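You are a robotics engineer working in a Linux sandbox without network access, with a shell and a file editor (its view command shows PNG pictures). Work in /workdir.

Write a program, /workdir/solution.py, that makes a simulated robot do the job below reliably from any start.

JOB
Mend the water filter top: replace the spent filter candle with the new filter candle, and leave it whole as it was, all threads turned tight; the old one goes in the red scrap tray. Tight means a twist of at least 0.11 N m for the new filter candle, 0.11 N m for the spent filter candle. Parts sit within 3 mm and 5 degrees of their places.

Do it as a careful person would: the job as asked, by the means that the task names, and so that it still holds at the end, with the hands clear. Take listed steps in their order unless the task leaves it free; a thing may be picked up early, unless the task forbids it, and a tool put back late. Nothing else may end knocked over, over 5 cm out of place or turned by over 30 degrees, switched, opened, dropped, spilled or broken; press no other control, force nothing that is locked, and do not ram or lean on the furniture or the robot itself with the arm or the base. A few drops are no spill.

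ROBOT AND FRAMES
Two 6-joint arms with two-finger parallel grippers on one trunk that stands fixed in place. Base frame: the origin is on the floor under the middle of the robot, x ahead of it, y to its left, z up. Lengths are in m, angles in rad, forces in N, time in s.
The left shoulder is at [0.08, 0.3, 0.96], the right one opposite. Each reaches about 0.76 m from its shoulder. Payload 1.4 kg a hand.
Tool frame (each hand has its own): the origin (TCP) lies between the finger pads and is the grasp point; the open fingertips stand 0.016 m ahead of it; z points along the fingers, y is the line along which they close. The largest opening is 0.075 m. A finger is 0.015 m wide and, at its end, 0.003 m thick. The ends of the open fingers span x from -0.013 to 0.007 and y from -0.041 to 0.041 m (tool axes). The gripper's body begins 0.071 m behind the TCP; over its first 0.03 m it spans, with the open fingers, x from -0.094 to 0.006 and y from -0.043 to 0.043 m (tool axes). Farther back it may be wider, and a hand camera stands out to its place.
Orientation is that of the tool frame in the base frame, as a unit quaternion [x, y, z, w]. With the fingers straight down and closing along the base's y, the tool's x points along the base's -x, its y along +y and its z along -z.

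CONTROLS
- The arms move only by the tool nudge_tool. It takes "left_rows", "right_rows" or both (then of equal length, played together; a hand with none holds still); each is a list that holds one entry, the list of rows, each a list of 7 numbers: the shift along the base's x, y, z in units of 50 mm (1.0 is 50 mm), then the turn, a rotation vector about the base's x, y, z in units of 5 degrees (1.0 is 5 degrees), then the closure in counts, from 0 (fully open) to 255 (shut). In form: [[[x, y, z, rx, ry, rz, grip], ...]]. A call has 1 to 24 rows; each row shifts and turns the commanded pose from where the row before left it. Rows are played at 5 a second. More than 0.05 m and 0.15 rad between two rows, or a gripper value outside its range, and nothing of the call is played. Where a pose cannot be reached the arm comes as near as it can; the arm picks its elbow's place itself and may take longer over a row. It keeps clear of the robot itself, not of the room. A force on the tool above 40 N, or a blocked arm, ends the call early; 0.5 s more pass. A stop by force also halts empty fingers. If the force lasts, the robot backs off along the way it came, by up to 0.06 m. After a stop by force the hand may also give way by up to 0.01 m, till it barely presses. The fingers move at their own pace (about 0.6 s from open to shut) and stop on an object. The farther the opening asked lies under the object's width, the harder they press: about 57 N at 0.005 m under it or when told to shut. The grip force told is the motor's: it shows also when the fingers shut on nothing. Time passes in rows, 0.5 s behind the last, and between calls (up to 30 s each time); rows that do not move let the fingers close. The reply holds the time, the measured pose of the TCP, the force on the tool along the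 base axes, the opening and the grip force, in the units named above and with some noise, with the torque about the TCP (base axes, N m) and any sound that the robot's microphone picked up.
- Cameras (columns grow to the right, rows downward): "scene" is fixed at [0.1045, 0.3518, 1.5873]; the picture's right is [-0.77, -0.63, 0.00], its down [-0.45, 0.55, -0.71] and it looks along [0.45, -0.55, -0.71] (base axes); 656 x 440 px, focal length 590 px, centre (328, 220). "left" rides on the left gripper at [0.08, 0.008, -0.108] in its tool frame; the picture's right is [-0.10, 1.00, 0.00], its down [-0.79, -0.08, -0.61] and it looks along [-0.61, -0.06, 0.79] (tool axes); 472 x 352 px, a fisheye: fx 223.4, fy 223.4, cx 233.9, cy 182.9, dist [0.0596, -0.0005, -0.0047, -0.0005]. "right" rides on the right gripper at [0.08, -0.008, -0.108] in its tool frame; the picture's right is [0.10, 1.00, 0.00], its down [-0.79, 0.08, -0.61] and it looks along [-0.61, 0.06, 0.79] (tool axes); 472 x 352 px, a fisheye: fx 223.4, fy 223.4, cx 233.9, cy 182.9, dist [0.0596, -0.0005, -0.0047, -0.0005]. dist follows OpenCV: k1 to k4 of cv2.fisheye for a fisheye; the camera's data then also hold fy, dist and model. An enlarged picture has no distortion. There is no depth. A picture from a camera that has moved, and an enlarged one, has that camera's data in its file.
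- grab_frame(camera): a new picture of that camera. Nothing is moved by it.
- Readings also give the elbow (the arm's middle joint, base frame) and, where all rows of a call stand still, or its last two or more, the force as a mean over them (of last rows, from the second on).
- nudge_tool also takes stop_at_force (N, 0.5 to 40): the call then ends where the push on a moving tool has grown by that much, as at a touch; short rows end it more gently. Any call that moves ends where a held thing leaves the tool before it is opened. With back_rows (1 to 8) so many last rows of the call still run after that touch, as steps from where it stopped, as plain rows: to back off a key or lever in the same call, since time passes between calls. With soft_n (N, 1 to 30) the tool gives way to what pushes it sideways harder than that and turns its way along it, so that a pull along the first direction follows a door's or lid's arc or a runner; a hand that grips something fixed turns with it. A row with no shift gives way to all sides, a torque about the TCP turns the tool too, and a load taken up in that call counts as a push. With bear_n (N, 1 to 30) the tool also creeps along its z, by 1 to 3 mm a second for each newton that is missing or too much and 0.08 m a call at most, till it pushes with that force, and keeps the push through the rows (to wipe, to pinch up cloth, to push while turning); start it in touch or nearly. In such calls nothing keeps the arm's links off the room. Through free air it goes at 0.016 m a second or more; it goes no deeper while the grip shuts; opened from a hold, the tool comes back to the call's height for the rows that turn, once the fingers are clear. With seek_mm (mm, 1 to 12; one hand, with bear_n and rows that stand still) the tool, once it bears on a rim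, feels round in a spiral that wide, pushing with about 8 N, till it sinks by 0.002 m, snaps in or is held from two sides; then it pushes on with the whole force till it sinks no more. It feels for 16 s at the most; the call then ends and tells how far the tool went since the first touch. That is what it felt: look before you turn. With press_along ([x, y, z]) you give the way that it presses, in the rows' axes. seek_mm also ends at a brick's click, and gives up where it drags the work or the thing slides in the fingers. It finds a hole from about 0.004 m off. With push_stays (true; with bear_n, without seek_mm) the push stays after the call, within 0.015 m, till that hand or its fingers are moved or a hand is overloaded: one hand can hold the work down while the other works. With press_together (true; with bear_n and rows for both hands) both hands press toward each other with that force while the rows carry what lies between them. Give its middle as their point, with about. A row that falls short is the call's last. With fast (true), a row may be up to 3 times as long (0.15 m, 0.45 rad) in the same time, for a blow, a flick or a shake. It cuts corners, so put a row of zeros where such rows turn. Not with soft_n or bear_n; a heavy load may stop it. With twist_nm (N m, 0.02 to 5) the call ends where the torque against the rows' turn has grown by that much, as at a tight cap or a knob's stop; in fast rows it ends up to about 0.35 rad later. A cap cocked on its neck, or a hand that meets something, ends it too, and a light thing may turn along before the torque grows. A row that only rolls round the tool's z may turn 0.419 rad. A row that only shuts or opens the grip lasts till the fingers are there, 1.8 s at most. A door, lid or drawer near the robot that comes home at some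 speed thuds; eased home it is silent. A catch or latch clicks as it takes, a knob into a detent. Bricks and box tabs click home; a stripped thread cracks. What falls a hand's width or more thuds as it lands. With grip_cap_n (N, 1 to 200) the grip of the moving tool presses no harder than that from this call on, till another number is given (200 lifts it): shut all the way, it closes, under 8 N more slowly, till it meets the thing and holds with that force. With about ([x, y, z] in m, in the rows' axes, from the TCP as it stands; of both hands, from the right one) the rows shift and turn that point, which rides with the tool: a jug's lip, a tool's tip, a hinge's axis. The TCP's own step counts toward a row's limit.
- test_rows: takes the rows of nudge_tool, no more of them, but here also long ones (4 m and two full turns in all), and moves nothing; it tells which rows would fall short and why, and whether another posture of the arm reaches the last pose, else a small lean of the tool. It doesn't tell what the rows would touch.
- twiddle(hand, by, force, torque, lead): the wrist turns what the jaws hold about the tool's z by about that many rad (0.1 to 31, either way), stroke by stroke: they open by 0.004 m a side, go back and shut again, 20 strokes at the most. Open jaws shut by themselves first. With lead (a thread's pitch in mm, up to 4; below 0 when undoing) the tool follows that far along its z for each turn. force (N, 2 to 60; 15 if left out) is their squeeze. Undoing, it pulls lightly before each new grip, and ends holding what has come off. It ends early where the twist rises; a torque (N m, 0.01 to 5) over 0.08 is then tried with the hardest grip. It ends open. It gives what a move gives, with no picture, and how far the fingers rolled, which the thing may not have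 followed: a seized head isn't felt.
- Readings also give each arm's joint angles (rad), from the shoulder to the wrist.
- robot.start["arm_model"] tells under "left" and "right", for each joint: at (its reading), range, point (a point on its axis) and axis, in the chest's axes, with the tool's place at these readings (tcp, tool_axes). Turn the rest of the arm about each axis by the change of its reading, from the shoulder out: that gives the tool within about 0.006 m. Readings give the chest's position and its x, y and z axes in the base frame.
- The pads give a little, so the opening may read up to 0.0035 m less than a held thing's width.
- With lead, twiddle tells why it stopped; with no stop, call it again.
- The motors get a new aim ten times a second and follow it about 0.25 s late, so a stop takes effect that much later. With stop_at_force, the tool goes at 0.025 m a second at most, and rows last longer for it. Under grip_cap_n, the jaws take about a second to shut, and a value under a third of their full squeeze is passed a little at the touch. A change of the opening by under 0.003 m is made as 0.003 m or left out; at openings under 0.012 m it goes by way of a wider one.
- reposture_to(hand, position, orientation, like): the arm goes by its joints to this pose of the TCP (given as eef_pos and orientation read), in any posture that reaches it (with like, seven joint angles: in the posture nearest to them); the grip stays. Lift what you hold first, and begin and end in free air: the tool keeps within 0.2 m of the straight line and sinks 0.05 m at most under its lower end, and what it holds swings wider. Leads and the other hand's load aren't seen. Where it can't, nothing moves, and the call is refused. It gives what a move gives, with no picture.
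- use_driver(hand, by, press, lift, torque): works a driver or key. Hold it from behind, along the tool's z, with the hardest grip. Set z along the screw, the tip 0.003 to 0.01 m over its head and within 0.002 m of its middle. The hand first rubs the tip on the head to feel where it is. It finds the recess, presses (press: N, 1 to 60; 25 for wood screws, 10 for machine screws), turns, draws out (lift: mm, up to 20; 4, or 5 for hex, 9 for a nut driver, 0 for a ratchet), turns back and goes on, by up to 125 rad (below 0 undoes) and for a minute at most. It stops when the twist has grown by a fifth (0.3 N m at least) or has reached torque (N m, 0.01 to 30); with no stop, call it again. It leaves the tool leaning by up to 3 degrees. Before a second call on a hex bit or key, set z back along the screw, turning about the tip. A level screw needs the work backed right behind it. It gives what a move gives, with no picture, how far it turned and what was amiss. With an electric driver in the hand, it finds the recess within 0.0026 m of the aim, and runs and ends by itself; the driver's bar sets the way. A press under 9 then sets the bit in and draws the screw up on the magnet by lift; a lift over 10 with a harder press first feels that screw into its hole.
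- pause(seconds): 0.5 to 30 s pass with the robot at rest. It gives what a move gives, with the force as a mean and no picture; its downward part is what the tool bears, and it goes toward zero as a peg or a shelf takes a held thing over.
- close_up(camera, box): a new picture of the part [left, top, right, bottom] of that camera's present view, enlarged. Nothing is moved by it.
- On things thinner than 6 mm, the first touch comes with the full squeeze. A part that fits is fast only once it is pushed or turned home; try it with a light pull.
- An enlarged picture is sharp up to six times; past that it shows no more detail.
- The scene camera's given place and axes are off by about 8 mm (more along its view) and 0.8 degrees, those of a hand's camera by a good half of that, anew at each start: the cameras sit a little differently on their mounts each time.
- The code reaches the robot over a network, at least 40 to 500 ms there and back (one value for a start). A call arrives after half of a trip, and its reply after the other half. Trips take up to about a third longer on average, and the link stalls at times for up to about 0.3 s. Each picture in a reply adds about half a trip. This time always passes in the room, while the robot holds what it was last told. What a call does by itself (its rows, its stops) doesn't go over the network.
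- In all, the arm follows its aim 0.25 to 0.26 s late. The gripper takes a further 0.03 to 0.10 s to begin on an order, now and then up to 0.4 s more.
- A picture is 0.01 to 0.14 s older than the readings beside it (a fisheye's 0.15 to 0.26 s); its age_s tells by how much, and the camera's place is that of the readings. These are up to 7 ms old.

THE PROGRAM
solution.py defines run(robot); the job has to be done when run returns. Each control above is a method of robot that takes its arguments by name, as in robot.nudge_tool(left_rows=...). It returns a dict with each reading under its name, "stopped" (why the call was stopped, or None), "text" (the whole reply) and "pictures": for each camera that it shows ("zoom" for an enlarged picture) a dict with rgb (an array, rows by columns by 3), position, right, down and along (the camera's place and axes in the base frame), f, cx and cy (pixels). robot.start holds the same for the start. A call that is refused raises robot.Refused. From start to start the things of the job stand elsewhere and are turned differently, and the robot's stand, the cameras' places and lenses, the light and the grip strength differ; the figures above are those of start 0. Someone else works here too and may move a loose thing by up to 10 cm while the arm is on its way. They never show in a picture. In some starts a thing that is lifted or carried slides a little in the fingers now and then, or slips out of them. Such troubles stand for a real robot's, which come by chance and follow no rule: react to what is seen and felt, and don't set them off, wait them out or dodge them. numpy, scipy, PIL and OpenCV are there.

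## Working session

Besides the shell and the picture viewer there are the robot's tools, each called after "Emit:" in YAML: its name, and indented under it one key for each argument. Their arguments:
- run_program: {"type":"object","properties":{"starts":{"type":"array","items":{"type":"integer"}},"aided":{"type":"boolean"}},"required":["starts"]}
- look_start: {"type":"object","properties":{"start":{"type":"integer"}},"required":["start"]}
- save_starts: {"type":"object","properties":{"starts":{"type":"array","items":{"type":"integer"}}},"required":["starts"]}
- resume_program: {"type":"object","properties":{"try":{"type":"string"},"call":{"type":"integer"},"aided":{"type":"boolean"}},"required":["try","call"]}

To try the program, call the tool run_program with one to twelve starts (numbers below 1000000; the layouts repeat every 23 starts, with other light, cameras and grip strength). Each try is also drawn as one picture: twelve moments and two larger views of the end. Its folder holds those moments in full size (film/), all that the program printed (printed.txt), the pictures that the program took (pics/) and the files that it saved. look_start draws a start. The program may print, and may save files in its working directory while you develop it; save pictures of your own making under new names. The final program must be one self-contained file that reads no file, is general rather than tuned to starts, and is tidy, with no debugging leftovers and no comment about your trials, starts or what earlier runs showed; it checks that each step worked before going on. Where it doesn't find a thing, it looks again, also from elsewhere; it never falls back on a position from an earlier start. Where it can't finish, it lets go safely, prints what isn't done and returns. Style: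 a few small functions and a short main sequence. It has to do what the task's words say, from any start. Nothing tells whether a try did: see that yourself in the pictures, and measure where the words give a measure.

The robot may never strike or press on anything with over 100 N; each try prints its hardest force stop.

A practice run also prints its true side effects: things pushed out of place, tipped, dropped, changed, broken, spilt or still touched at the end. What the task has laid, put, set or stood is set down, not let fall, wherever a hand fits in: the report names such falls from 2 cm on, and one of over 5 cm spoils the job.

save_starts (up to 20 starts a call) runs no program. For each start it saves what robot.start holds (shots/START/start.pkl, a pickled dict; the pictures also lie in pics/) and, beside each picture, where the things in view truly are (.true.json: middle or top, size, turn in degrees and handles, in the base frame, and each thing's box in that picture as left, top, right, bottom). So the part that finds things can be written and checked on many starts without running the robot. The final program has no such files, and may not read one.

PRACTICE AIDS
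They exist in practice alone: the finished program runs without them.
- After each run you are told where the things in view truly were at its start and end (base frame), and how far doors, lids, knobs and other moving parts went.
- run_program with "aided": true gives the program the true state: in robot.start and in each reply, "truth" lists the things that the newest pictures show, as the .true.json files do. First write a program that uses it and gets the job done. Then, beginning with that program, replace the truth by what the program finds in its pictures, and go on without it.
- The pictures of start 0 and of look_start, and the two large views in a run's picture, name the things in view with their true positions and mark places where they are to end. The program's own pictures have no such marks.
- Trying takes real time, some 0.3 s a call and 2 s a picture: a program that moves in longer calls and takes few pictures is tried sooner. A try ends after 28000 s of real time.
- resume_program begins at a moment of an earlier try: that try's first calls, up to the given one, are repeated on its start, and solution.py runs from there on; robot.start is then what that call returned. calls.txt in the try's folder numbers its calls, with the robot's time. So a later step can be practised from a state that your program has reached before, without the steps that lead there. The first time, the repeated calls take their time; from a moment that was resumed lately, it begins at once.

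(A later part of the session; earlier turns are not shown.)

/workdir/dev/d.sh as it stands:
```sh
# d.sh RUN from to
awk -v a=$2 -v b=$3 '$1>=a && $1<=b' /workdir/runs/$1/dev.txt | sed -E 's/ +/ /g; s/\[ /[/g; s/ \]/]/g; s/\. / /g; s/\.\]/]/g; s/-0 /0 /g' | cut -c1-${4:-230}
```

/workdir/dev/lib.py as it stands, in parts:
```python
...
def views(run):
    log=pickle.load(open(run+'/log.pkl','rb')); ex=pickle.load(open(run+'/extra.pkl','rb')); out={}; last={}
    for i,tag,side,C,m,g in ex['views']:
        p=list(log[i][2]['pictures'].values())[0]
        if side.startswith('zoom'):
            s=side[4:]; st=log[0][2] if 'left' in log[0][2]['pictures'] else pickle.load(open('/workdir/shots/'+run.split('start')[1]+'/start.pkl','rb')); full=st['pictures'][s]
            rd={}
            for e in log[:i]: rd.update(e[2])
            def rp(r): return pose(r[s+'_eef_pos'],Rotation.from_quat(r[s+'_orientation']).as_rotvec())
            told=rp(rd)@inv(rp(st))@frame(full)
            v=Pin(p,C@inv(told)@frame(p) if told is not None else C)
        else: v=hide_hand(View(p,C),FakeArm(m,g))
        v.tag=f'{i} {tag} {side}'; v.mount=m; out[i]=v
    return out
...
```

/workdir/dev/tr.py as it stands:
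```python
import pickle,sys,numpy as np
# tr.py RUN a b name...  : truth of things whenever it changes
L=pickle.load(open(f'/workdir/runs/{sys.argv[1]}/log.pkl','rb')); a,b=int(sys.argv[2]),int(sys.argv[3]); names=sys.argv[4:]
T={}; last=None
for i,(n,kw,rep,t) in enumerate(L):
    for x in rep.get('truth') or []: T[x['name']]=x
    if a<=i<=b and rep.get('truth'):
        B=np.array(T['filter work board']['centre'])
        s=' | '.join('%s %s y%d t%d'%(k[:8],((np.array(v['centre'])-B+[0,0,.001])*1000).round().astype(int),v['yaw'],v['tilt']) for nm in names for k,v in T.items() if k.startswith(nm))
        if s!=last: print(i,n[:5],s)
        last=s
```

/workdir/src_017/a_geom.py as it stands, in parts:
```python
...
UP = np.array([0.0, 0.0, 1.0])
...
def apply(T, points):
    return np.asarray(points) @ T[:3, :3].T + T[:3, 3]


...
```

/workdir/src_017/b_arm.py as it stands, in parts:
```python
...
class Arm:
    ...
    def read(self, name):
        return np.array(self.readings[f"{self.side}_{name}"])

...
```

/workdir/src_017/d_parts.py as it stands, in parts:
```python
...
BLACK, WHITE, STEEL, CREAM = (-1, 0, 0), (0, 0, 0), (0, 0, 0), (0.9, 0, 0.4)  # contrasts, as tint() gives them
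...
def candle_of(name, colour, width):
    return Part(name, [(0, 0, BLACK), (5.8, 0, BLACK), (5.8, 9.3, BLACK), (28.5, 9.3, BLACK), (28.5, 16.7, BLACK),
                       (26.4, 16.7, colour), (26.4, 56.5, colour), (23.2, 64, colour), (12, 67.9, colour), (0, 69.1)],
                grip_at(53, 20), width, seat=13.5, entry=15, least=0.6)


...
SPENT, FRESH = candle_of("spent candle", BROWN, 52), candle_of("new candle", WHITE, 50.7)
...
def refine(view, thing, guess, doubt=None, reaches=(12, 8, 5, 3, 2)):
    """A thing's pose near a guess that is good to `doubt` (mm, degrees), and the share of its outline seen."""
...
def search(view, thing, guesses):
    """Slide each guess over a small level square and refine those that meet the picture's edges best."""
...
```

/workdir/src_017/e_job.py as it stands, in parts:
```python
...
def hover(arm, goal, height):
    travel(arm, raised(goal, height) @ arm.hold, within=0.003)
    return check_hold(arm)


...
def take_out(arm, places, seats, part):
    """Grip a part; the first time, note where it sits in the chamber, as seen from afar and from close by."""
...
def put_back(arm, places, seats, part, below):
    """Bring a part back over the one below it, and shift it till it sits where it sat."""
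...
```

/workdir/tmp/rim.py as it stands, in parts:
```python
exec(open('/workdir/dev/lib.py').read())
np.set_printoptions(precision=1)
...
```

Emit:
run_program:
  starts: [69,70,71,72,73,74,75,76,77,78,79,80]
  aided: true

```text
start 69: the program ran to its end; ended at 830 s after 570 calls; force stops 0; side effects: none; picture: runs/017_start69/film.png
truly, at the start (base frame, m): chamber lid middle [0.547, -0.31, 0.889], turned -90.0 degrees; new filter candle middle [0.505, 0.145, 0.774], turned 13.0 degrees; red scrap tray top [0.532, -0.123, 0.751], turned 66.0 degrees; filter chamber middle [0.547, -0.31, 0.808], turned -90.0 degrees; scrap tray middle [0.532, -0.123, 0.762], turned -24.0 degrees; filter work board middle [0.547, -0.11, 0.748], turned -90.0 degrees
truly, at the end (base frame, m): candle cage middle [0.546, -0.31, 0.804], turned -91.0 degrees; strainer dish middle [0.545, -0.309, 0.862], turned -91.0 degrees; chamber lid middle [0.545, -0.31, 0.889], turned -91.0 degrees; new filter candle middle [0.546, -0.309, 0.795], turned 101.0 degrees; spent filter candle middle [0.536, -0.122, 0.785], turned -70.0 degrees; red scrap tray top [0.532, -0.123, 0.751], turned 66.0 degrees; filter chamber middle [0.546, -0.309, 0.808], turned -97.0 degrees; scrap tray middle [0.532, -0.123, 0.762], turned -24.0 degrees; filter work board middle [0.547, -0.11, 0.748], turned -90.0 degrees
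calls 571 pictures 68 time 830.3 real 1841

start 70: the program ran to its end; ended at 937 s after 502 calls; force stops 0; side effects: none; picture: runs/017_start70/film.png
truly, at the start (base frame, m): chamber lid middle [0.497, -0.21, 0.889], turned -90.0 degrees; new filter candle middle [0.478, 0.26, 0.774], turned 141.0 degrees; red scrap tray top [0.516, 0.066, 0.751], turned 14.0 degrees; filter chamber middle [0.497, -0.21, 0.808], turned -90.0 degrees; scrap tray middle [0.516, 0.066, 0.762], turned -76.0 degrees; filter work board middle [0.497, -0.01, 0.748], turned -90.0 degrees
truly, at the end (base frame, m): candle cage middle [0.494, -0.21, 0.804], turned -89.0 degrees; strainer dish middle [0.492, -0.21, 0.862], turned -91.0 degrees; carbon cartridge middle [0.492, -0.209, 0.871], turned -91.0 degrees; chamber lid middle [0.493, -0.209, 0.889], turned -89.0 degrees; new filter candle middle [0.493, -0.21, 0.795], turned 119.0 degrees; spent filter candle middle [0.522, 0.067, 0.785], turned -65.0 degrees; red scrap tray top [0.516, 0.066, 0.751], turned 14.0 degrees; filter chamber middle [0.493, -0.21, 0.808], turned -97.0 degrees; scrap tray middle [0.516, 0.066, 0.762], turned -76.0 degrees
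calls 503 pictures 63 time 937.0 real 1997

start 71: the program ran to its end; ended at 813 s after 539 calls; force stops 0; side effects: none; picture: runs/017_start71/film.png
truly, at the start (base frame, m): chamber lid middle [0.497, -0.21, 0.889], turned -90.0 degrees; new filter candle middle [0.46, 0.299, 0.774], turned 96.0 degrees; red scrap tray top [0.426, 0.114, 0.751], turned 137.0 degrees; filter chamber middle [0.497, -0.21, 0.808], turned -90.0 degrees; scrap tray middle [0.426, 0.114, 0.762], turned 47.0 degrees; filter work board middle [0.497, -0.01, 0.748], turned -90.0 degrees
truly, at the end (base frame, m): candle cage middle [0.497, -0.208, 0.804], turned -91.0 degrees; strainer dish middle [0.497, -0.208, 0.862], turned -90.0 degrees; carbon cartridge middle [0.497, -0.209, 0.871], turned -89.0 degrees; chamber lid middle [0.498, -0.209, 0.889], turned -90.0 degrees; new filter candle middle [0.497, -0.207, 0.795], turned 117.0 degrees; spent filter candle middle [0.431, 0.119, 0.785], turned -56.0 degrees; red scrap tray top [0.426, 0.114, 0.751], turned 137.0 degrees; filter chamber middle [0.497, -0.207, 0.808], turned -101.0 degrees; scrap tray middle [0.426, 0.114, 0.762], turned 47.0 degrees
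calls 540 pictures 64 time 812.7 real 1798

start 72: the program ran to its end; ended at 711 s after 485 calls; force stops 0; side effects: none; picture: runs/017_start72/film.png
truly, at the start (base frame, m): chamber lid middle [0.547, -0.36, 0.889], turned -90.0 degrees; new filter candle middle [0.507, 0.055, 0.774], turned -102.0 degrees; red scrap tray top [0.502, -0.084, 0.751], turned -89.0 degrees; filter chamber middle [0.547, -0.36, 0.808], turned -90.0 degrees; washing basket middle [0.62, 0.455, 0.78], turned 0.0 degrees; green school t-shirt middle [0.623, 0.461, 0.769], its own corners (two of the hem, then the upper outer ends) [[0.636, 0.428, 0.745], [0.64, 0.454, 0.74], [0.708, 0.519, 0.74], [0.521, 0.434, 0.74]], the middle of its top edge [0.605, 0.505, 0.741], 22% lying open
truly, at the end (base frame, m): candle cage middle [0.543, -0.356, 0.804], turned -89.0 degrees; strainer dish middle [0.543, -0.356, 0.862], turned -89.0 degrees; chamber lid middle [0.543, -0.355, 0.889], turned -89.0 degrees; new filter candle middle [0.544, -0.356, 0.795], turned 99.0 degrees; spent filter candle middle [0.512, -0.079, 0.785], turned -47.0 degrees; red scrap tray top [0.502, -0.084, 0.751], turned -89.0 degrees; filter chamber middle [0.544, -0.356, 0.808], turned -94.0 degrees; scrap tray middle [0.502, -0.084, 0.762], turned -179.0 degrees; filter work board middle [0.547, -0.16, 0.748], turned -90.0 degrees; washing basket middle [0.62, 0.455, 0.78], turned 0.0 degrees; green school t-shirt middle [0.623, 0.461, 0.769], its own corners (two of the hem, then the upper outer ends) [[0.636, 0.428, 0.745], [0.64, 0.454, 0.74], [0.708, 0.519, 0.74], [0.521, 0.434, 0.74]], the middle of its top edge [0.605, 0.505, 0.741], 22% lying open
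calls 486 pictures 61 time 711.1 real 1616

start 73: the program ran to its end; ended at 707 s after 448 calls; force stops 0; side effects: none; picture: runs/017_start73/film.png
truly, at the start (base frame, m): chamber lid middle [0.547, -0.36, 0.889], turned -90.0 degrees; new filter candle middle [0.525, 0.168, 0.774], turned -118.0 degrees; red scrap tray top [0.547, -0.108, 0.751], turned 97.0 degrees; filter chamber middle [0.547, -0.36, 0.808], turned -90.0 degrees; filter work board middle [0.547, -0.16, 0.748], turned -90.0 degrees; scrap tray middle [0.547, -0.108, 0.762], turned 7.0 degrees; washing basket middle [0.62, 0.455, 0.78], turned 0.0 degrees; green school t-shirt middle [0.623, 0.461, 0.769], its own corners (two of the hem, then the upper outer ends) [[0.636, 0.428, 0.745], [0.64, 0.454, 0.74], [0.708, 0.519, 0.74], [0.521, 0.434, 0.74]], the middle of its top edge [0.605, 0.505, 0.741], 22% lying open
truly, at the end (base frame, m): candle cage middle [0.549, -0.357, 0.804], turned -89.0 degrees; strainer dish middle [0.548, -0.357, 0.862], turned -90.0 degrees; chamber lid middle [0.549, -0.357, 0.889], turned -89.0 degrees; new filter candle middle [0.548, -0.358, 0.795], turned 97.0 degrees; spent filter candle middle [0.555, -0.105, 0.785], turned -60.0 degrees; red scrap tray top [0.547, -0.108, 0.751], turned 97.0 degrees; filter chamber middle [0.548, -0.358, 0.808], turned -95.0 degrees; filter work board middle [0.547, -0.16, 0.748], turned -90.0 degrees; scrap tray middle [0.547, -0.108, 0.762], turned 7.0 degrees; washing basket middle [0.62, 0.455, 0.78], turned 0.0 degrees; green school t-shirt middle [0.623, 0.461, 0.769], its own corners (two of the hem, then the upper outer ends) [[0.636, 0.428, 0.745], [0.64, 0.454, 0.74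], [0.708, 0.519, 0.74], [0.521, 0.434, 0.74]], the middle of its top edge [0.605, 0.505, 0.741], 22% lying open
calls 449 pictures 54 time 706.8 real 1658

start 74: the program ran to its end; ended at 716 s after 437 calls; force stops 0; side effects: none; picture: runs/017_start74/film.png
truly, at the start (base frame, m): chamber lid middle [0.497, -0.31, 0.889], turned -90.0 degrees; new filter candle middle [0.484, 0.198, 0.774], turned -46.0 degrees; red scrap tray top [0.41, 0.018, 0.751], turned 10.0 degrees; scrap tray middle [0.41, 0.018, 0.762], turned -80.0 degrees; washing basket middle [0.57, 0.505, 0.78], turned 0.0 degrees; green school t-shirt middle [0.573, 0.511, 0.769], its own corners (two of the hem, then the upper outer ends) [[0.586, 0.478, 0.745], [0.59, 0.504, 0.74], [0.658, 0.569, 0.74], [0.471, 0.484, 0.74]], the middle of its top edge [0.555, 0.555, 0.741], 22% lying open
truly, at the end (base frame, m): candle cage middle [0.488, -0.307, 0.804], turned -91.0 degrees; strainer dish middle [0.487, -0.307, 0.862], turned -90.0 degrees; chamber lid middle [0.489, -0.306, 0.889], turned -90.0 degrees; new filter candle middle [0.488, -0.308, 0.795], turned 115.0 degrees; spent filter candle middle [0.406, 0.018, 0.785], turned -53.0 degrees; red scrap tray top [0.411, 0.018, 0.751], turned 9.0 degrees; filter chamber middle [0.488, -0.308, 0.808], turned -87.0 degrees; filter work board middle [0.497, -0.11, 0.748], turned -90.0 degrees; scrap tray middle [0.411, 0.018, 0.762], turned -81.0 degrees; washing basket middle [0.57, 0.505, 0.78], turned 0.0 degrees; green school t-shirt middle [0.573, 0.511, 0.769], its own corners (two of the hem, then the upper outer ends) [[0.586, 0.478, 0.745], [0.59, 0.504, 0.74], [0.658, 0.569, 0.74], [0.471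, 0.484, 0.74]], the middle of its top edge [0.555, 0.555, 0.741], 22% lying open
calls 438 pictures 56 time 715.5 real 1669

start 75: the program ran to its end; ended at 759 s after 495 calls; force stops 0; side effects: none; picture: runs/017_start75/film.png
truly, at the start (base frame, m): chamber lid middle [0.547, -0.36, 0.889], turned -90.0 degrees; new filter candle middle [0.498, 0.117, 0.774], turned -151.0 degrees; red scrap tray top [0.596, -0.148, 0.751], turned -74.0 degrees; filter chamber middle [0.547, -0.36, 0.808], turned -90.0 degrees; washing basket middle [0.62, 0.455, 0.78], turned 0.0 degrees; green school t-shirt middle [0.623, 0.461, 0.769], its own corners (two of the hem, then the upper outer ends) [[0.636, 0.428, 0.745], [0.64, 0.454, 0.74], [0.708, 0.519, 0.74], [0.521, 0.434, 0.74]], the middle of its top edge [0.605, 0.505, 0.741], 22% lying open
truly, at the end (base frame, m): candle cage middle [0.543, -0.362, 0.804], turned -88.0 degrees; strainer dish middle [0.542, -0.361, 0.862], turned -90.0 degrees; chamber lid middle [0.543, -0.361, 0.889], turned -83.0 degrees; new filter candle middle [0.543, -0.363, 0.795], turned 71.0 degrees; spent filter candle middle [0.604, -0.145, 0.785], turned -67.0 degrees; red scrap tray top [0.596, -0.148, 0.751], turned -74.0 degrees; filter chamber middle [0.543, -0.363, 0.808], turned -104.0 degrees; filter work board middle [0.547, -0.16, 0.748], turned -90.0 degrees; scrap tray middle [0.596, -0.148, 0.762], turned -164.0 degrees; washing basket middle [0.62, 0.455, 0.78], turned 0.0 degrees; green school t-shirt middle [0.623, 0.461, 0.769], its own corners (two of the hem, then the upper outer ends) [[0.636, 0.428, 0.745], [0.64, 0.454, 0.74], [0.708, 0.519, 0.74], [0.521, 0.434, 0.74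]], the middle of its top edge [0.605, 0.505, 0.741], 22% lying open
stopped in row 7 (right hand): the held thing left the tool; the commanded pose is now the measured one
calls 496 pictures 60 time 759.2 real 1673

start 76: the program ran to its end; ended at 659 s after 430 calls; force stops 0; side effects: none; picture: runs/017_start76/film.png
truly, at the start (base frame, m): chamber lid middle [0.397, -0.26, 0.889], turned -90.0 degrees; new filter candle middle [0.408, 0.266, 0.774], turned -18.0 degrees; red scrap tray top [0.431, -0.011, 0.751], turned -139.0 degrees; filter chamber middle [0.397, -0.26, 0.808], turned -90.0 degrees; filter work board middle [0.397, -0.06, 0.748], turned -90.0 degrees; washing basket middle [0.47, 0.555, 0.78], turned 0.0 degrees; green school t-shirt middle [0.473, 0.561, 0.769], its own corners (two of the hem, then the upper outer ends) [[0.486, 0.528, 0.745], [0.49, 0.554, 0.74], [0.558, 0.619, 0.74], [0.371, 0.534, 0.74]], the middle of its top edge [0.455, 0.605, 0.741], 22% lying open; scrap tray middle [0.431, -0.011, 0.762], turned 131.0 degrees
truly, at the end (base frame, m): candle cage middle [0.386, -0.258, 0.804], turned -93.0 degrees; strainer dish middle [0.385, -0.258, 0.862], turned -92.0 degrees; chamber lid middle [0.385, -0.257, 0.889], turned -89.0 degrees; new filter candle middle [0.385, -0.259, 0.795], turned -53.0 degrees; spent filter candle middle [0.435, -0.008, 0.785], turned -64.0 degrees; red scrap tray top [0.431, -0.011, 0.751], turned -139.0 degrees; filter chamber middle [0.385, -0.259, 0.808], turned -102.0 degrees; filter work board middle [0.397, -0.06, 0.748], turned -90.0 degrees; washing basket middle [0.47, 0.555, 0.78], turned 0.0 degrees; green school t-shirt middle [0.473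, 0.561, 0.769], its own corners (two of the hem, then the upper outer ends) [[0.486, 0.528, 0.745], [0.49, 0.554, 0.74], [0.558, 0.619, 0.74], [0.371, 0.534, 0.74]], the middle of its top edge [0.455, 0.605, 0.741], 22% lying open; scrap tray middle [0.431, -0.011, 0.762], turned 131.0 degrees
calls 431 pictures 55 time 659.0 real 1480

start 77: the program ran to its end; ended at 908 s after 590 calls; force stops 0; side effects: none; picture: runs/017_start77/film.png
truly, at the start (base frame, m): chamber lid middle [0.497, -0.36, 0.889], turned -90.0 degrees; new filter candle middle [0.502, 0.064, 0.774], turned 17.0 degrees; red scrap tray top [0.493, -0.172, 0.751], turned -68.0 degrees; filter chamber middle [0.497, -0.36, 0.808], turned -90.0 degrees; scrap tray middle [0.493, -0.172, 0.762], turned -158.0 degrees; filter work board middle [0.497, -0.16, 0.748], turned -90.0 degrees; green school t-shirt middle [0.573, 0.461, 0.769], its own corners (two of the hem, then the upper outer ends) [[0.586, 0.428, 0.745], [0.59, 0.454, 0.74], [0.658, 0.519, 0.74], [0.471, 0.434, 0.74]], the middle of its top edge [0.555, 0.505, 0.741], 22% lying open; washing basket middle [0.57, 0.455, 0.78], turned 0.0 degrees
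truly, at the end (base frame, m): candle cage middle [0.487, -0.354, 0.804], turned -88.0 degrees; strainer dish middle [0.486, -0.353, 0.862], turned -89.0 degrees; carbon cartridge middle [0.486, -0.353, 0.871], turned -89.0 degrees; chamber lid middle [0.486, -0.354, 0.889], turned -88.0 degrees; new filter candle middle [0.487, -0.354, 0.795], turned 93.0 degrees; spent filter candle middle [0.509, -0.165, 0.785], turned -68.0 degrees; red scrap tray top [0.493, -0.172, 0.751], turned -68.0 degrees; filter chamber middle [0.487, -0.354, 0.808], turned -103.0 degrees; scrap tray middle [0.493, -0.172, 0.762], turned -158.0 degrees; filter work board middle [0.497, -0.16, 0.748], turned -90.0 degrees; green school t-shirt middle [0.573, 0.461, 0.769], its own corners (two of the hem, then the upper outer ends) [[0.586, 0.428, 0.745], [0.59, 0.454, 0.74], [0.658, 0.519, 0.74], [0.471, 0.434, 0.74]], the middle of its top edge [0.555, 0.505, 0.741], 22% lying open; washing basket middle [0.57, 0.455, 0.78], turned 0.0 degrees
calls 591 pictures 70 time 908.2 real 1973

start 78: the program ran to its end; ended at 878 s after 609 calls; force stops 0; side effects: none; picture: runs/017_start78/film.png
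truly, at the start (base frame, m): chamber lid middle [0.547, -0.31, 0.889], turned -90.0 degrees; new filter candle middle [0.545, 0.16, 0.774], turned 94.0 degrees; red scrap tray top [0.477, 0.004, 0.751], turned -131.0 degrees; scrap tray middle [0.477, 0.004, 0.762], turned 139.0 degrees
truly, at the end (base frame, m): candle cage middle [0.535, -0.31, 0.804], turned -88.0 degrees; strainer dish middle [0.534, -0.308, 0.862], turned -90.0 degrees; chamber lid middle [0.537, -0.308, 0.889], turned -89.0 degrees; new filter candle middle [0.535, -0.309, 0.795], turned 98.0 degrees; spent filter candle middle [0.477, 0.005, 0.785], turned -58.0 degrees; red scrap tray top [0.477, 0.004, 0.751], turned -131.0 degrees; filter chamber middle [0.535, -0.309, 0.808], turned -99.0 degrees; filter work board middle [0.547, -0.11, 0.748], turned -90.0 degrees; scrap tray middle [0.477, 0.004, 0.762], turned 139.0 degrees
the lid does not sit right
calls 610 pictures 79 time 877.5 real 2085

start 79: the program ran to its end; ended at 712 s after 432 calls; force stops 0; side effects: none; picture: runs/017_start79/film.png
truly, at the start (base frame, m): chamber lid middle [0.497, -0.26, 0.889], turned -90.0 degrees; new filter candle middle [0.497, 0.183, 0.774], turned 13.0 degrees; red scrap tray top [0.421, 0.029, 0.751], turned 159.0 degrees; filter chamber middle [0.497, -0.26, 0.808], turned -90.0 degrees; scrap tray middle [0.421, 0.029, 0.762], turned 69.0 degrees; filter work board middle [0.497, -0.06, 0.748], turned -90.0 degrees
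truly, at the end (base frame, m): candle cage middle [0.498, -0.26, 0.804], turned -92.0 degrees; strainer dish middle [0.498, -0.26, 0.862], turned -91.0 degrees; carbon cartridge middle [0.499, -0.261, 0.871], turned -91.0 degrees; chamber lid middle [0.499, -0.26, 0.889], turned -90.0 degrees; new filter candle middle [0.498, -0.259, 0.795], turned 110.0 degrees; spent filter candle middle [0.424, 0.032, 0.785], turned -58.0 degrees; red scrap tray top [0.421, 0.029, 0.751], turned 159.0 degrees; filter chamber middle [0.498, -0.259, 0.808], turned -96.0 degrees; scrap tray middle [0.421, 0.029, 0.762], turned 69.0 degrees; filter work board middle [0.497, -0.06, 0.748], turned -90.0 degrees
calls 433 pictures 56 time 712.2 real 1557

start 80: the program ran to its end; ended at 333 s after 214 calls; force stops 0; side effects: none; picture: runs/017_start80/film.png
truly, at the start (base frame, m): chamber lid middle [0.447, -0.31, 0.889], turned -90.0 degrees; new filter candle middle [0.429, 0.233, 0.774], turned 8.0 degrees; red scrap tray top [0.417, 0.002, 0.751], turned -36.0 degrees; green school t-shirt middle [0.523, 0.511, 0.769], its own corners (two of the hem, then the upper outer ends) [[0.536, 0.478, 0.745], [0.54, 0.504, 0.74], [0.608, 0.569, 0.74], [0.421, 0.484, 0.74]], the middle of its top edge [0.505, 0.555, 0.741], 22% lying open; washing basket middle [0.52, 0.505, 0.78], turned 0.0 degrees; scrap tray middle [0.417, 0.002, 0.762], turned -126.0 degrees; filter chamber middle [0.447, -0.31, 0.808], turned -90.0 degrees
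truly, at the end (base frame, m): candle cage middle [0.325, -0.248, 0.794], turned -78.0 degrees; strainer dish middle [0.323, -0.455, 0.757], turned -119.0 degrees; carbon cartridge middle [0.323, -0.456, 0.766], turned -119.0 degrees; chamber lid middle [0.301, -0.655, 0.76], turned -144.0 degrees; new filter candle middle [0.429, 0.233, 0.774], turned 8.0 degrees; spent filter candle middle [0.42, 0.004, 0.785], turned -51.0 degrees; red scrap tray top [0.417, 0.002, 0.751], turned -36.0 degrees; filter chamber middle [0.447, -0.309, 0.808], turned -89.0 degrees; filter work board middle [0.447, -0.11, 0.748], turned -90.0 degrees; washing basket middle [0.52, 0.505, 0.78], turned 0.0 degrees; green school t-shirt middle [0.523, 0.511, 0.769], its own corners (two of the hem, then the upper outer ends) [[0.536, 0.478, 0.745], [0.54, 0.504, 0.74], [0.608, 0.569, 0.74], [0.421, 0.484, 0.74]], the middle of its top edge [0.505, 0.555, 0.741], 22% lying open; scrap tray middle [0.417, 0.002, 0.762], turned -126.0 degrees
the spent candle has not stayed where it was put
the spent candle is not to be found
the spent candle is not to be found
Stopped: the spent candle is not to be found. Not done: put it in the scrap tray; set up the left arm; fit the new candle; screw it tight; put back the cage; put back the dish; put back the lid
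calls 215 pictures 34 time 333.1 real 795
```

```bash
cd /workdir; cat > dev/sum.py <<'E'
import re,sys,glob,pickle,numpy as np
# one line a try: true end offsets, tightening torques, counts
for d in sorted(glob.glob('/workdir/runs/%s_start*'%sys.argv[1])):
    T={}
    for n,kw,rep,t in pickle.load(open(d+'/log.pkl','rb')):
        for x in rep.get('truth') or []: T[x['name']]=x
    L=open(d+'/dev.txt').read().split('\n'); c=np.array(T['filter chamber']['centre'])
    off=' '.join('%s%s'%(k.split()[-1][:4],((np.array(T[k]['centre'])-c)*1000).round().astype(int)[:2]) for k in('candle cage','strainer dish','chamber lid')).replace('[ ','[').replace('  ',' ')
    tq=[float(re.search(r' e \[(.*?)\]',l).group(1).split()[5]) for l in L if 'tighten.twist PUSH' in l]
    cnt=lambda p:sum(bool(re.search(p,l)) for l in L)
    print(d[-2:],off,'rel',int(T['new filter candle']['yaw']-T['filter chamber']['yaw'])%360,'z',round(T['new filter candle']['centre'][2]*1000-747),'tq',len(tq),tq[-3:],'thr',cnt('start_thread INS'),'off',cnt('unscrew OFF'),
      'fetch',cnt(r'fetch\S* GRIP'),'rounds',[cnt(r'put_back.find SEE '+k) for k in('candle','straine','lid')],'back',cnt('BACK right'))
E
python3 dev/sum.py 017; bash dev/d.sh 017_start80 170 190 190 | head -14
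```

```text
69 cage[0 -1] dish[-1 0] lid[-1 -1] rel 198 z 48 tq 28 [1.1, 2.2, 2.6] thr 1 off 1 fetch 1 rounds [1, 5, 3] back 0
70 cage[1 0] dish[-1 0] lid[0 1] rel 216 z 48 tq 27 [1.0, 1.8, 2.7] thr 1 off 1 fetch 2 rounds [1, 1, 3] back 0
71 cage[0 -1] dish[0 -1] lid[1 -2] rel 218 z 48 tq 28 [1.2, 2.1, 2.4] thr 1 off 1 fetch 2 rounds [1, 1, 3] back 0
72 cage[-1 0] dish[-1 0] lid[-1 1] rel 193 z 48 tq 27 [1.1, 1.5, 2.5] thr 1 off 1 fetch 1 rounds [1, 1, 3] back 0
73 cage[1 1] dish[0 1] lid[1 1] rel 192 z 48 tq 28 [0.6, 1.2, 2.6] thr 1 off 1 fetch 1 rounds [1, 1, 1] back 0
74 cage[0 1] dish[-1 1] lid[1 2] rel 202 z 48 tq 26 [0.9, 1.4, 1.9] thr 1 off 1 fetch 1 rounds [1, 1, 1] back 0
75 cage[0 1] dish[-1 2] lid[0 2] rel 175 z 48 tq 29 [1.2, 1.9, 2.7] thr 1 off 1 fetch 1 rounds [1, 1, 2] back 1
76 cage[1 1] dish[0 1] lid[0 2] rel 49 z 48 tq 28 [0.3, 1.6, 2.1] thr 1 off 1 fetch 1 rounds [1, 1, 1] back 0
77 cage[0 0] dish[-1 1] lid[-1 0] rel 196 z 48 tq 28 [1.2, 2.0, 2.5] thr 1 off 1 fetch 2 rounds [1, 3, 5] back 0
78 cage[0 -1] dish[-1 1] lid[2 1] rel 197 z 48 tq 28 [1.0, 1.7, 2.6] thr 1 off 1 fetch 2 rounds [1, 1, 7] back 1
79 cage[0 -1] dish[0 -1] lid[1 -1] rel 206 z 48 tq 27 [1.2, 1.6, 2.5] thr 1 off 1 fetch 1 rounds [1, 1, 1] back 0
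80 cage[-122  61] dish[-124 -146] lid[-146 -346] rel 97 z 27 tq 0 [] thr 0 off 1 fetch 0 rounds [0, 0, 0] back 3
170 275 scrap.line_up.hover.travel MOVE short [2.3 0.7 -3.3] [-0.1 0.3 -0.3] room 0.62 at [-37.5 113.6 163.2] miss [2.3 0.7 -3.3] e [-0.2 0.9 -0.9 0.2 0 0.1] F [-1.3 -1.9 0.3] Tz 0.06 g52.2
172 276 scrap.line_up.hover.check_hold SEE spent c 0.70 [-32.5 118.6 137.8] tilt [-1 -0.5] T[-27 120 135] y-52 t1 
172 276 scrap.line_up SEE scrap t 0.95 [-32.5 114 5.8] tilt [0.4 -0.7] T[-30 112 15] y-126 t0 
175 281 scrap.set_down PUSH 1 at [-44.8 115.2 64.5] miss [1.1 1.2 -3.6] e [-0.1 0.1 0.7 -1.5 -0.4 -0] F [-0.2 0.8 3.2] Tz 0.0 g52.2
176 282 scrap.set_down RELAX [-44.3 115.5 66.4] T[-29 114 39] y-52 t23
180 285 scrap.set_down SEE spent c 0.35 [-33.9 111.7 49.4] tilt [-9.6 13] T[-27 114 38] y-51 t22 
180 285 BACK left the spent candle has not stayed where it was put
180 285 BACK right the spent candle has not stayed where it was put
184 291 scrap.take.find SEE spent c 0.25 [-22.2 100.6 50.6] tilt [-0.5 0.5] T[-27 114 38] y-51 t22 
184 291 scrap.take.find SEE spent c 0.41 [-83.1 75.6 49.3] tilt [0.3 -1.5] T[-27 114 38] y-51 t22 
188 296 scrap.take.find SEE spent c 0.34 [-25.7 90.5 57.3] tilt [0.8 -0.2] T[-27 114 38] y-51 t22 
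188 296 scrap.take.find SEE spent c 0.42 [-52.8 53.5 51.2] tilt [0.4 -0] T[-27 114 38] y-51 t22 
```

```bash
cd /workdir && grep -E "tighten" runs/017_start76/dev.txt | grep -E "PUSH|RELAX" | sed -E 's/ +/ /g; s/\[ /[/g; s/\. / /g; s/tighten\.//' | cut -c1-150 | tail -16; echo; grep -n -B3 -A9 "left the tool" runs/017_start75/dev.txt | sed -E 's/ +/ /g; s/\[ /[/g; s/\. / /g' | cut -c1-170 | head -18
```

```text
322 514 twist PUSH 5 at [-15.4 -197.4 71.6] miss [-0.1 -1.1 0.6] e [-0.3 -0.3 0.2 -0.1 -0.1 0.1] F [0 0 4.8] Tz 0.05 g52.1
323 516 twist PUSH 5 at [-15.4 -196.5 72.2] miss [-0.1 -1.5 -0 ] e [-0.3 -0 -0 0.2 -0.3 -0.1] F [0.3 -0.8 0.4] Tz 0.07 g52.1
324 517 twist PUSH 5 at [-15.5 -195.9 71 ] miss [0.1 -1.4 1.1] e [-0.3 -0.1 -0.1 0.3 -0.2 0.1] F [-0.1 0.5 4.3] Tz 0.03 g52.1
325 518 twist PUSH 5 at [-15.4 -195.4 71.1] miss [0.1 -1.3 1.1] e [-0.4 -0.4 0.2 -0.1 -0.3 -0.3] F [-0.6 -0.7 3.8] Tz 0.05 g52.1
326 520 twist PUSH 5 at [-15 -195 70.8] miss [-0 -1.1 1.3] e [-0.3 -0.5 0.3 -0.2 -0.2 -0.3] F [-0.7 -1.6 3.6] Tz 0.03 g52.1
327 522 twist PUSH 5 at [-15 -194.5 70.8] miss [0.3 -1 1.4] e [-0.3 -0.6 0.4 -0.3 -0.3 -0.3] F [-1.6 -1.5 2.9] Tz 0.03 g52.1
328 523 twist PUSH 5 at [-15 -194.6 70.5] miss [0.7 -0.5 1.6] e [-0.1 -0.4 0.2 -0.2 0.2 0.2] F [-0.7 -0.9 3.2] Tz 0.01 g52.1
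329 524 twist PUSH 5 at [-14.6 -193.9 70.6] miss [0.8 -0.7 1.5] e [-0.1 -0.5 0.2 -0.1 0 0.1] F [-1 -1.1 3.8] Tz 0.08 g52.1
330 525 twist PUSH 5 at [-14 -193.8 70.5] miss [0.8 -0.5 1.7] e [-0.2 -0.5 0.3 -0.3 -0.2 0.1] F [-2.1 -2.7 2.5] Tz 0.14 g52.1
331 527 twist PUSH 5 at [-14 -194.5 70.4] miss [1.4 0.5 1.8] e [0.1 -0.3 -0 0.1 0.1 1.1] F [0.1 -1.6 2.7] Tz 0.15 g52.1
332 528 twist PUSH 10 at [-14.7 -192.9 69.3] miss [2.3 -1.1 2.8] e [-0.2 -0.8 0.2 -0.3 0.2 0.6] F [-2.7 -2 6.8] Tz 0.17 g52.1
333 530 twist PUSH 5 at [-12.7 -193 70.2] miss [0.7 -0.9 2 ] e [-0.1 -0.9 0.7 -0.5 0.1 0.3] F [-3.4 0.7 2.7] Tz 0.2 g52.1
334 530 regrip RELAX [-11.8 -192.6 71.3] 
341 544 twist PUSH 5 at [-14.7 -204.4 72.6] miss [3.3 1 0.8] e [0 -0 -0.1 -0.7 -0.1 1.6] F [0.5 -0.7 3.3] Tz 0.3 g52.1
342 545 twist PUSH 10 at [-16.1 -204.4 71.9] miss [4.3 1 1.5] e [0 -0.1 -0.4 -0.8 -0.1 2.1] F [4 -0.3 9.6] Tz 0.43 g52.1
343 546 tighten RELAX [-15.4 -203.7 73.1] T[-12 -199 48.] y-53 t0

160-436 679 put_back.take.pick.travel MOVE short [1.6 -2.3 2.1] [-0.6 -0.3 0 ] room 0.96 at [-145.1 -541.2 79 ] miss [1.6 -2.3 2.1] e [-0.1 -0 -0.3 -0.1 0.1 -0.1] F [-0.7
161-438 680 put_back.take.pick SEE lid 0.99 [-140.5 -551.1 17 ] tilt [-0.4 0.4] T[-145 -542 13.] y-132 t0 
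162-440 684 put_back.take.pick GRIP at [-144.3 -547.5 40.2] miss [0.2 0.5 1.3] e [0 -0.2 -0.3 0.6 -0 0.2] F [-0.4 0.2 1.3] Tz 0.02 g25.3 off [0.3 0 -1.3]
163:441 687 put_back.hover.travel !! stopped in row 7 (right hand): the held thing left the tool; the commanded pose is now the measured one []
164:441 687 BACK left stopped in row 7 (right hand): the held thing left the tool; the commanded pose is now the measured one
165:443 689 BACK right stopped in row 7 (right hand): the held thing left the tool; the commanded pose is now the measured one
166-447 694 put_back.follow_chamber.find SEE straine 0.84 [-6 -201.4 121.9] tilt [-0.7 0.3] T[-4 -201 115.] y-90 t0 T[-4 -203 61.] y-104 t0
167-451 701 put_back.take.find SEE lid 0.92 [-137.6 -546.2 17.5] tilt [-0.1 0.5] T[-143 -541 13.] y-125 t0 
168-455 705 put_back.take.pick SEE lid 0.98 [-137.4 -547.6 16.7] tilt [-0.4 0.5] T[-143 -541 13.] y-125 t0 
169-459 711 put_back.take.pick GRIP at [-139.8 -543.9 41.7] miss [-1.2 0.4 -0.5] e [-0 -0.2 0.5 -0.3 0.1 0.2] F [-1.3 0.5 0.1] Tz -0.04 g25.1 off [1.1 0 0.5]
170-464 719 put_back.hover.check_hold SEE lid 0.67 [-3.2 -202.2 181.6] tilt [-1 0.1] T[-3 -199 181.] y-83 t1 T[-4 -203 61.] y-104 t0
171-468 725 put_back.seat_part.insert PUSH at [-6.9 -201.6 168.6] miss [0.5 -0.6 0.6] e [0 0.1 -0.3 0.2 0.2 0 ] F [0.2 -0.1 -0.7] Tz -0.03 g25.1
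172-468 725 put_back.seat_part INS True [-3.3 -201.5 118.8] goal [-2.7 -202.3 117.9] T[-3 -200 143.] y-83 t1 T[-4 -203 61.] y-104 t0 F [0.2 -0.1 -0.7]
173-474 732 put_back.find SEE lid 0.88 [-4.1 -199.7 140.8] tilt [-0.2 -0.6] T[-4 -200 142.] y-83 t0 T[-4 -203 61.] y-104 t0
174-479 737 put_back.pick SEE lid 0.90 [-3.1 -200.7 142.3] tilt [-0.5 -0.6] T[-4 -200 142.] y-83 t0 T[-4 -203 61.] y-104 t0
```

```bash
cd /workdir && cat > tmp/cen.py <<'E'
import re,sys,glob,numpy as np
np.set_printoptions(precision=1,suppress=True)
num=lambda s:np.array(s.split(),float)
for d in sorted(glob.glob('runs/%s_start*'%sys.argv[1])):
    out=[];first={}
    for l in open(d+'/dev.txt'):
        m=re.match(r'\d+ \d+ (\S+) SEE (\S+).*? (\d\.\d\d) \[(.*?)\].*?T\[(.*?)\].*T\[(.*?)\]',l)
        if m:
            st,n,sh,e,t,c=m.groups(); e,t,c=num(e),num(t),num(c)
            if st=='lift_out.take_out.find' and n not in first: first[n]=e[:2]-t[:2]; out.append('%s0 t%s'%(n[:2],(t-c)[:2].astype(int))) if n=='straine' else 0
            if st=='put_back.find' and n==sys.argv[2]: out.append('t%s b%s'%((t-c)[:2].astype(int),e[:2]-t[:2]-first[n]))
        m=re.match(r'\d+ \d+ put_back.seat_part INS (\w+) \[(.*?)\] goal \[(.*?)\] T\[(.*?)\]',l)
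        if m and abs(num(m.group(3))[2]-{'lid':118,'straine':106}[sys.argv[2]])<6: out.append('| m%s'%(num(m.group(2))-num(m.group(3))))
    print(d[-2:],re.sub(r'\[ ','[',re.sub(' +',' ',' '.join(out))))
E
python3 tmp/cen.py 017 lid
```

```text
69 st0 t[-1 1] | m[0.1 1.1 2.9] t[-1 1] b[-0.3 0.2] | m[-1.3 -0.2 -0.4] t[-2 1] b[-0.6 1. ] | m[-0.1 -0.2 0.4] t[-1 -1] b[0.1 0.7]
70 st0 t[0 0] | m[0.6 -0.2 3.3] t[1 1] b[0. 0.7] | m[-0.9 -0.6 1.4] t[-1 1] b[0.2 0.7] | m[0.1 0.4 0.6] t[0 1] b[0.1 0. ]
71 st0 t[0 0] | m[0.2 -0.3 3.8] t[3 -3] b[0. 0.9] | m[-1. -0.2 1.7] t[0 0] b[-0.5 0.5] | m[-1. -1. 0.9] t[1 -2] b[-0.5 0. ]
72 st0 t[0 0] | m[-0.7 -0.1 3.2] t[-4 0] b[-0.6 0.4] | m[-0.6 -0.4 0.7] t[-1 2] b[-0.1 -0.6] | m[-0.3 -1.2 -0.4] t[-1 1] b[-0. -0.2]
73 st0 t[0 0] | m[-1.1 -0.2 1.1] t[1 1] b[-0.8 0.4]
74 st0 t[-1 0] | m[-0.2 0.5 4.1] t[1 2] b[-0.5 -0.6]
75 st0 t[0 0] | m[-0.6 0.8 0.9] t[0 3] b[0.2 0.3] | m[-0.5 0.5 -0.4] t[0 2] b[-0.1 0.5]
76 st0 t[0 0] | m[0.6 0.2 2.2] t[0 2] b[1. -0.4]
77 st0 t[-2 1] | m[-1.1 -0.2 2.6] t[-3 -1] b[0.3 0.2] | m[0.2 0.9 0.3] t[-1 1] b[0.8 0.7] | m[-0.5 0.8 -0.1] t[-2 1] b[0.2 0.5] | m[0. -0.1 1.3] t[-1 2] b[-0.7 0.4] | m[-0.8 0. -0.1] t[-1 0] b[-0. 0.1]
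78 st0 t[0 0] | m[0.2 -0.3 1.2] t[2 2] b[-0.3 -0.3] | m[-1. 0.2 0.8] t[2 3] b[-0.3 -0.2] | m[0.4 -0.5 2.2] t[2 2] b[-0.2 0.6] | m[-1.4 -0.1 0.4] t[1 3] b[-0.1 0.1] | m[-0.4 -0.1 0.3] t[2 3] b[-0.7 -0.1] | m[0.1 -0.1 0.3] t[3 3] b[-0.4 -0.2] | m[0.1 -0.4 3. ] t[2 1] b[-0.7 -0.7]
79 st0 t[0 0] | m[0.1 -0.6 1.8] t[1 -1] b[0. 0.1]
80 st0 t[-2 0]
```

```bash
cd /workdir && cat > tmp/fr.py <<'E'
exec(open('/workdir/dev/lib.py').read())
from multiprocessing import Pool
N=candle_of('spent candle',STEEL,52)
def f(s):
    run='/workdir/runs/017_start%d'%s; V=views(run); F=pickle.load(open(run+'/extra.pkl','rb'))['fits']
    L=pickle.load(open(run+'/log.pkl','rb')); B=np.array([t for e in L[:30] for t in e[2].get('truth') or [] if t['name']=='filter work board'][0]['centre'])
    done=set(); out=[]
    for i,name,T,sh,g,us,tr in F:
        tag=V[i].tag.split()[1].split('.')
        k='pick' if 'pick' in tag else 'hold' if 'check_hold' in tag else 'down' if 'set_down' in tag else 'find'
        if name!='spent candle' or k in done: continue
        done.add(k); t=(np.array(tr['centre'])-B+[0,0,.001])*1000
        r=[]
        for P in SPENT,N:
            if k in('find','pick'): A,q=search(V[i],P,[g])
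            else: A,q=refine(V[i],P,g,(3,1,4,.7,.7,.1) if k=='hold' else (5,5,4,3,3,.1))
            r.append('%.2f%s'%(q,(apply(A,P.height/2*UP)*1000-t).round().astype(int)))
        out.append(k+' '+' '.join(r))
    return '%d '%s+' | '.join(out).replace('[ ','[').replace('  ',' ').replace('  ',' ')
print('\n'.join(Pool(2).map(f,range(69,81))))
E
python3 tmp/fr.py; grep -h "set_down SEE" runs/017*/dev.txt | awk '{print $5, ($6 ~ /^[01]\./ ? $6 : $7)}' | sort | awk '{if(!($1 in m)){m[$1]=$2}; M[$1]=$2} END{for(k in m) print k, m[k], M[k]}'
```

```text
69 find 0.81[1 1 -1] 0.74[1 1 0] | pick 0.75[-1 1 0] 0.72[-1 1 0] | hold 0.69[-5 -1 3] 0.64[-5 -1 3] | down 0.54[-3 1 0] 0.78[-5 1 3]
70 find 0.83[-1 3 1] 0.79[-1 3 2] | pick 0.74[-2 4 2] 0.72[-2 4 2] | hold 0.69[-2 5 4] 0.69[-2 5 5] | down 0.55[1 8 1] 0.82[-4 5 7]
71 find 0.86[-1 3 0] 0.74[-1 3 0] | pick 0.66[-2 3 2] 0.59[-2 3 2] | hold 0.71[-4 5 8] 0.72[-4 6 8] | down 0.53[-6 7 9] 0.70[-5 6 10]
72 find 0.78[1 1 -2] 0.72[1 1 -1] | pick 0.70[1 -1 1] 0.61[1 -1 1] | hold 0.73[-3 -1 2] 0.75[-3 -2 2] | down 0.54[-3 -2 5] 0.76[-3 -2 5]
73 find 0.80[1 -2 -2] 0.74[0 -2 -1] | pick 0.76[0 -3 0] 0.68[0 -3 0] | hold 0.75[3 -2 3] 0.69[3 -2 3] | down 0.63[2 -2 3] 0.81[2 -2 3]
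74 find 0.84[-1 1 0] 0.78[-1 1 0] | pick 0.70[0 -2 1] 0.71[1 -2 1] | hold 0.71[-7 -3 5] 0.70[-7 -2 5] | down 0.49[-6 3 1] 0.72[-9 0 5]
75 find 0.82[0 0 -2] 0.78[0 0 -2] | pick 0.77[0 -1 -1] 0.69[-1 -1 -1] | hold 0.74[-4 -2 1] 0.71[-4 -2 1] | down 0.56[-2 0 1] 0.68[-4 -1 2]
76 find 0.83[-1 4 1] 0.75[-1 4 1] | pick 0.75[-3 4 3] 0.79[-3 4 3] | hold 0.71[-5 7 1] 0.72[-5 7 1] | down 0.56[-3 5 1] 0.85[-6 6 3]
77 find 0.82[-1 0 1] 0.78[-1 0 2] | pick 0.80[0 -1 0] 0.73[0 -1 0] | hold 0.76[-3 -1 1] 0.73[-3 -1 1] | down 0.62[0 -1 -1] 0.79[-2 -1 2]
78 find 0.78[-1 1 -2] 0.74[-1 1 -1] | pick 0.73[1 1 0] 0.70[1 1 0] | hold 0.70[-7 -3 4] 0.69[-7 -3 4] | down 0.55[-6 -1 2] 0.80[-8 -2 5]
79 find 0.83[-2 3 1] 0.75[-2 3 1] | pick 0.67[-2 1 2] 0.70[-2 1 2] | hold 0.71[-4 4 3] 0.73[-4 4 4] | down 0.53[-4 5 1] 0.69[-7 4 5]
80 find 0.82[-1 0 -2] 0.74[-1 -1 -2] | pick 0.72[-1 0 0] 0.65[-1 0 0] | hold 0.70[-5 -1 3] 0.66[-5 -1 3] | down 0.35[-7 -2 11] 0.69[-5 -1 5]
straine 0.64 0.71
spent 0.35 0.63
new 0.78 0.84
lid 0.96 1.00
candle 0.70 0.88
```

```bash
cd /workdir && cat > tmp/cen2.py <<'E'
import re,sys,glob,numpy as np
np.set_printoptions(precision=1,suppress=True)
num=lambda s:np.array(s.split(),float)
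for d in sorted(glob.glob('runs/%s_start*'%sys.argv[1])):
  for part,z in(('lid',118),('straine',106)):
    out=[];g=None
    for l in open(d+'/dev.txt'):
        m=re.match(r'\d+ \d+ (\S+) SEE (\S+).*? (\d\.\d\d) \[(.*?)\].*?T\[(.*?)\].*T\[(.*?)\]',l)
        if m and m.group(2)==part:
            st,n,sh,e,t,c=m.groups(); e,t,c=num(e),num(t),num(c)
            if st=='put_back.find': out.append('rel%s d%s'%((t-ti)[:2].astype(int),(t-g)[:2]))
            if st.endswith('pick') and 'take.' not in st: out.append('|p%s'%(t-e)[:2])
            if st.endswith('put_back.hover.check_hold'): out.append('|h%s'%(t-e)[:2])
        m=re.match(r'\d+ \d+ put_back.seat_part INS (\w+) \[(.*?)\] goal \[(.*?)\] T\[(.*?)\]',l)
        if m and abs(num(m.group(3))[2]-z)<6: g=num(m.group(3)); ti=num(m.group(4))
    if len(out)>4: print(d[-2:],part[:2],re.sub(r'\[ ','[',re.sub(' +',' ',' '.join(out))))
E
python3 tmp/cen2.py 017
```

```text
69 li |p[0.6 0.4] |h[1.4 -1.1] rel[0 0] d[0.8 2.4] |p[0.5 -0.9] rel[0 0] d[-0.7 1.4] |p[1. 0.9] rel[0 0] d[0.6 2. ]
69 st |p[1.3 1.8] |h[0.2 -0.2] rel[0 0] d[3.5 1. ] |p[0.8 -1.8] rel[0 0] d[3.5 -0.7] |p[1.2 -1.1] rel[0 0] d[3. -0.1] |p[0.8 -0.9] rel[0 0] d[3.3 -0.2] |p[0.7 0.7] rel[0 0] d[2.5 2.2]
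70 li |p[-0.7 -3.8] |h[-0.6 -2.3] rel[0 -1] d[-0.5 -2.8] |p[-0.8 -3.9] rel[0 0] d[-2.5 -2.2] |p[-0.7 -3.6] rel[0 0] d[-1.2 -1.9]
71 li |p[-1.4 -1.9] |h[-1.3 -1.7] rel[0 0] d[0. -4.1] |p[-1.1 -4.9] rel[0 0] d[-2.7 -3.2] |p[-1.2 -2.8] rel[0 0] d[-2.4 -3.6]
72 li |p[-0.9 0.4] |h[-3.4 0.7] rel[1 0] d[-3.8 0.8] |p[-1.4 -0.8] rel[0 0] d[-1.9 1.9] |p[-0.7 0.1] rel[0 0] d[-0.8 0.8]
75 li |p[-0.4 0.6] |h[0.2 3.2] rel[-1 0] d[-1.3 2.3] |p[-0.9 0.7] rel[0 0] d[-1.5 1.7]
77 li |p[-0.9 1.9] |h[-1.1 1.6] rel[-1 0] d[-3.2 1.1] |p[-1.2 1.5] rel[0 0] d[-0.9 3. ] |p[-1.3 -0.1] rel[0 0] d[-1.5 1.7] |p[-0.9 -0.1] rel[0 0] d[-0.8 2.5] |p[-0.9 1. ] rel[0 0] d[-1.7 1.4]
77 st |p[-1.4 1.1] |h[-1.3 0.7] rel[0 0] d[0.4 0.4] |p[-1.3 1.6] rel[0 0] d[0.7 0.8] |p[-0.9 1.2] rel[0 0] d[0.6 1.2]
78 li |p[-1.4 0.3] |h[-0.8 1.2] rel[-1 0] d[-1.6 2. ] |p[-1. 0.1] rel[0 0] d[-1.6 2.5] |p[-0.9 0.2] rel[0 0] d[-1.3 1.9] |p[-1.1 -0.5] rel[0 0] d[-2.4 2.9] |p[-1. -0.5] rel[0 0] d[-1.4 2.4] |p[-0.9 0. ] rel[0 0] d[-0.9 2.7] |h[-0.1 0.3] rel[0 0] d[-0.6 2. ]
```

```bash
cd /workdir && cat > tmp/b2.py <<'E'
import re,sys,glob,numpy as np
np.set_printoptions(precision=2,suppress=True,linewidth=200)
num=lambda s:np.array(s.split(),float)
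R=[]
for d in sorted(glob.glob('runs/01[57]_start*')):
    first={}
    for l in open(d+'/dev.txt'):
        m=re.match(r'\d+ \d+ (lift_out|unscrew)\S*find SEE (\S+).*? (\d\.\d\d) \[(.*?)\] tilt \[(.*?)\].*?T\[(.*?)\]',l)
        if m and m.group(2) not in first: first[m.group(2)]=np.r_[num(m.group(4))-num(m.group(6)),num(m.group(5))]
    R.append([first[k] for k in('lid','straine','candle','spent')])
R=np.array(R); R[:,1,2]-=7.9
print('mean',R.mean(0))
for n,D in(('dish-lid',R[:,1]-R[:,0]),('dish-cage',R[:,1]-R[:,2]),('dish-mean',R[:,1]-(R[:,0]+R[:,2])/2),('lid-cage',R[:,0]-R[:,2]),('spent-cage',R[:,3]-R[:,2])): print(n,D.mean(0),D.std(0))
E
python3 tmp/b2.py; bash dev/d.sh 017_start77 33 48 170 | cut -d' ' -f1,3- ; python3 dev/tr.py 017_start77 36 48 'chamber lid' strainer | cut -c1-110
```

```text
mean [[ 0.11  1.38  0.39  0.13 -0.27]
 [-1.51  1.19  0.88 -0.2  -0.2 ]
 [-0.43  1.38  1.82 -1.41 -0.28]
 [-0.7   1.32 -0.33  0.88 -0.15]]
dish-lid [-1.62 -0.19  0.49 -0.34  0.07] [0.38 0.34 0.6  0.27 0.17]
dish-cage [-1.08 -0.18 -0.94  1.2   0.08] [0.87 0.48 0.74 0.74 0.33]
dish-mean [-1.35 -0.19 -0.22  0.43  0.08] [0.49 0.37 0.36 0.37 0.16]
lid-cage [ 0.54  0.01 -1.43  1.54  0.01] [0.92 0.39 1.13 0.83 0.42]
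spent-cage [-0.28 -0.06 -2.15  2.28  0.13] [0.85 0.42 1.31 0.84 0.34]
34 lift_out.take_out.find SEE lid 0.93 [-0.4 -199.6 141.5] tilt [0.1 -0.5] T[0 -200 142] y-90 t0 T[0 -200 61] y-90 t0
37 lift_out.take_out.pick.travel MOVE short [-1.5 -0.9 2.5] [-0.1 -0.4 0.1] room 0.83 at [-4.6 -197.8 203.5] miss [-1.5 -0.9 2.5] e [-0.2 -0.8 0.5 -0.2 -0.2 -0.2] F [2
39 lift_out.take_out.pick SEE lid 0.89 [0.9 -201.9 143.1] tilt [-0.5 -0.7] T[0 -200 142] y-90 t0 T[0 -200 61] y-90 t0
42 lift_out.take_out.pick GRIP at [-4 -201.3 167.6] miss [-0.6 0.3 0.1] e [0.1 -0.4 0.6 -0.6 0.1 0.1] F [-2.1 0.7 -0.3] Tz -0.02 g25.0 off [0.6 0 -0.1]
47 lift_out.set_aside.hover.check_hold SEE lid 0.91 [-140.4 -547.8 31.5] tilt [-1.3 0.5] T[-148 -540 25] y-135 t1 
48 lift_out.set_aside.set_down MOVE short [-1.4 1.6 -4.2] [0.3 0.1 -0.2] room 1.16 at [-141.4 -547.9 61.3] miss [-1.4 1.6 -4.2] e [0 0.2 0.5 -0.4 0.1 0.3] F [-0.7 0.1 
36 nudge chamber  [   0 -200  142] y-90 t0
42 nudge chamber  [   0 -199  142] y-90 t0
43 nudge chamber  [-155 -538   23] y-136 t1
44 nudge chamber  [-149 -540   24] y-136 t0
45 nudge chamber  [-148 -540   25] y-135 t1
48 nudge chamber  [-147 -545   27] y-135 t1
```

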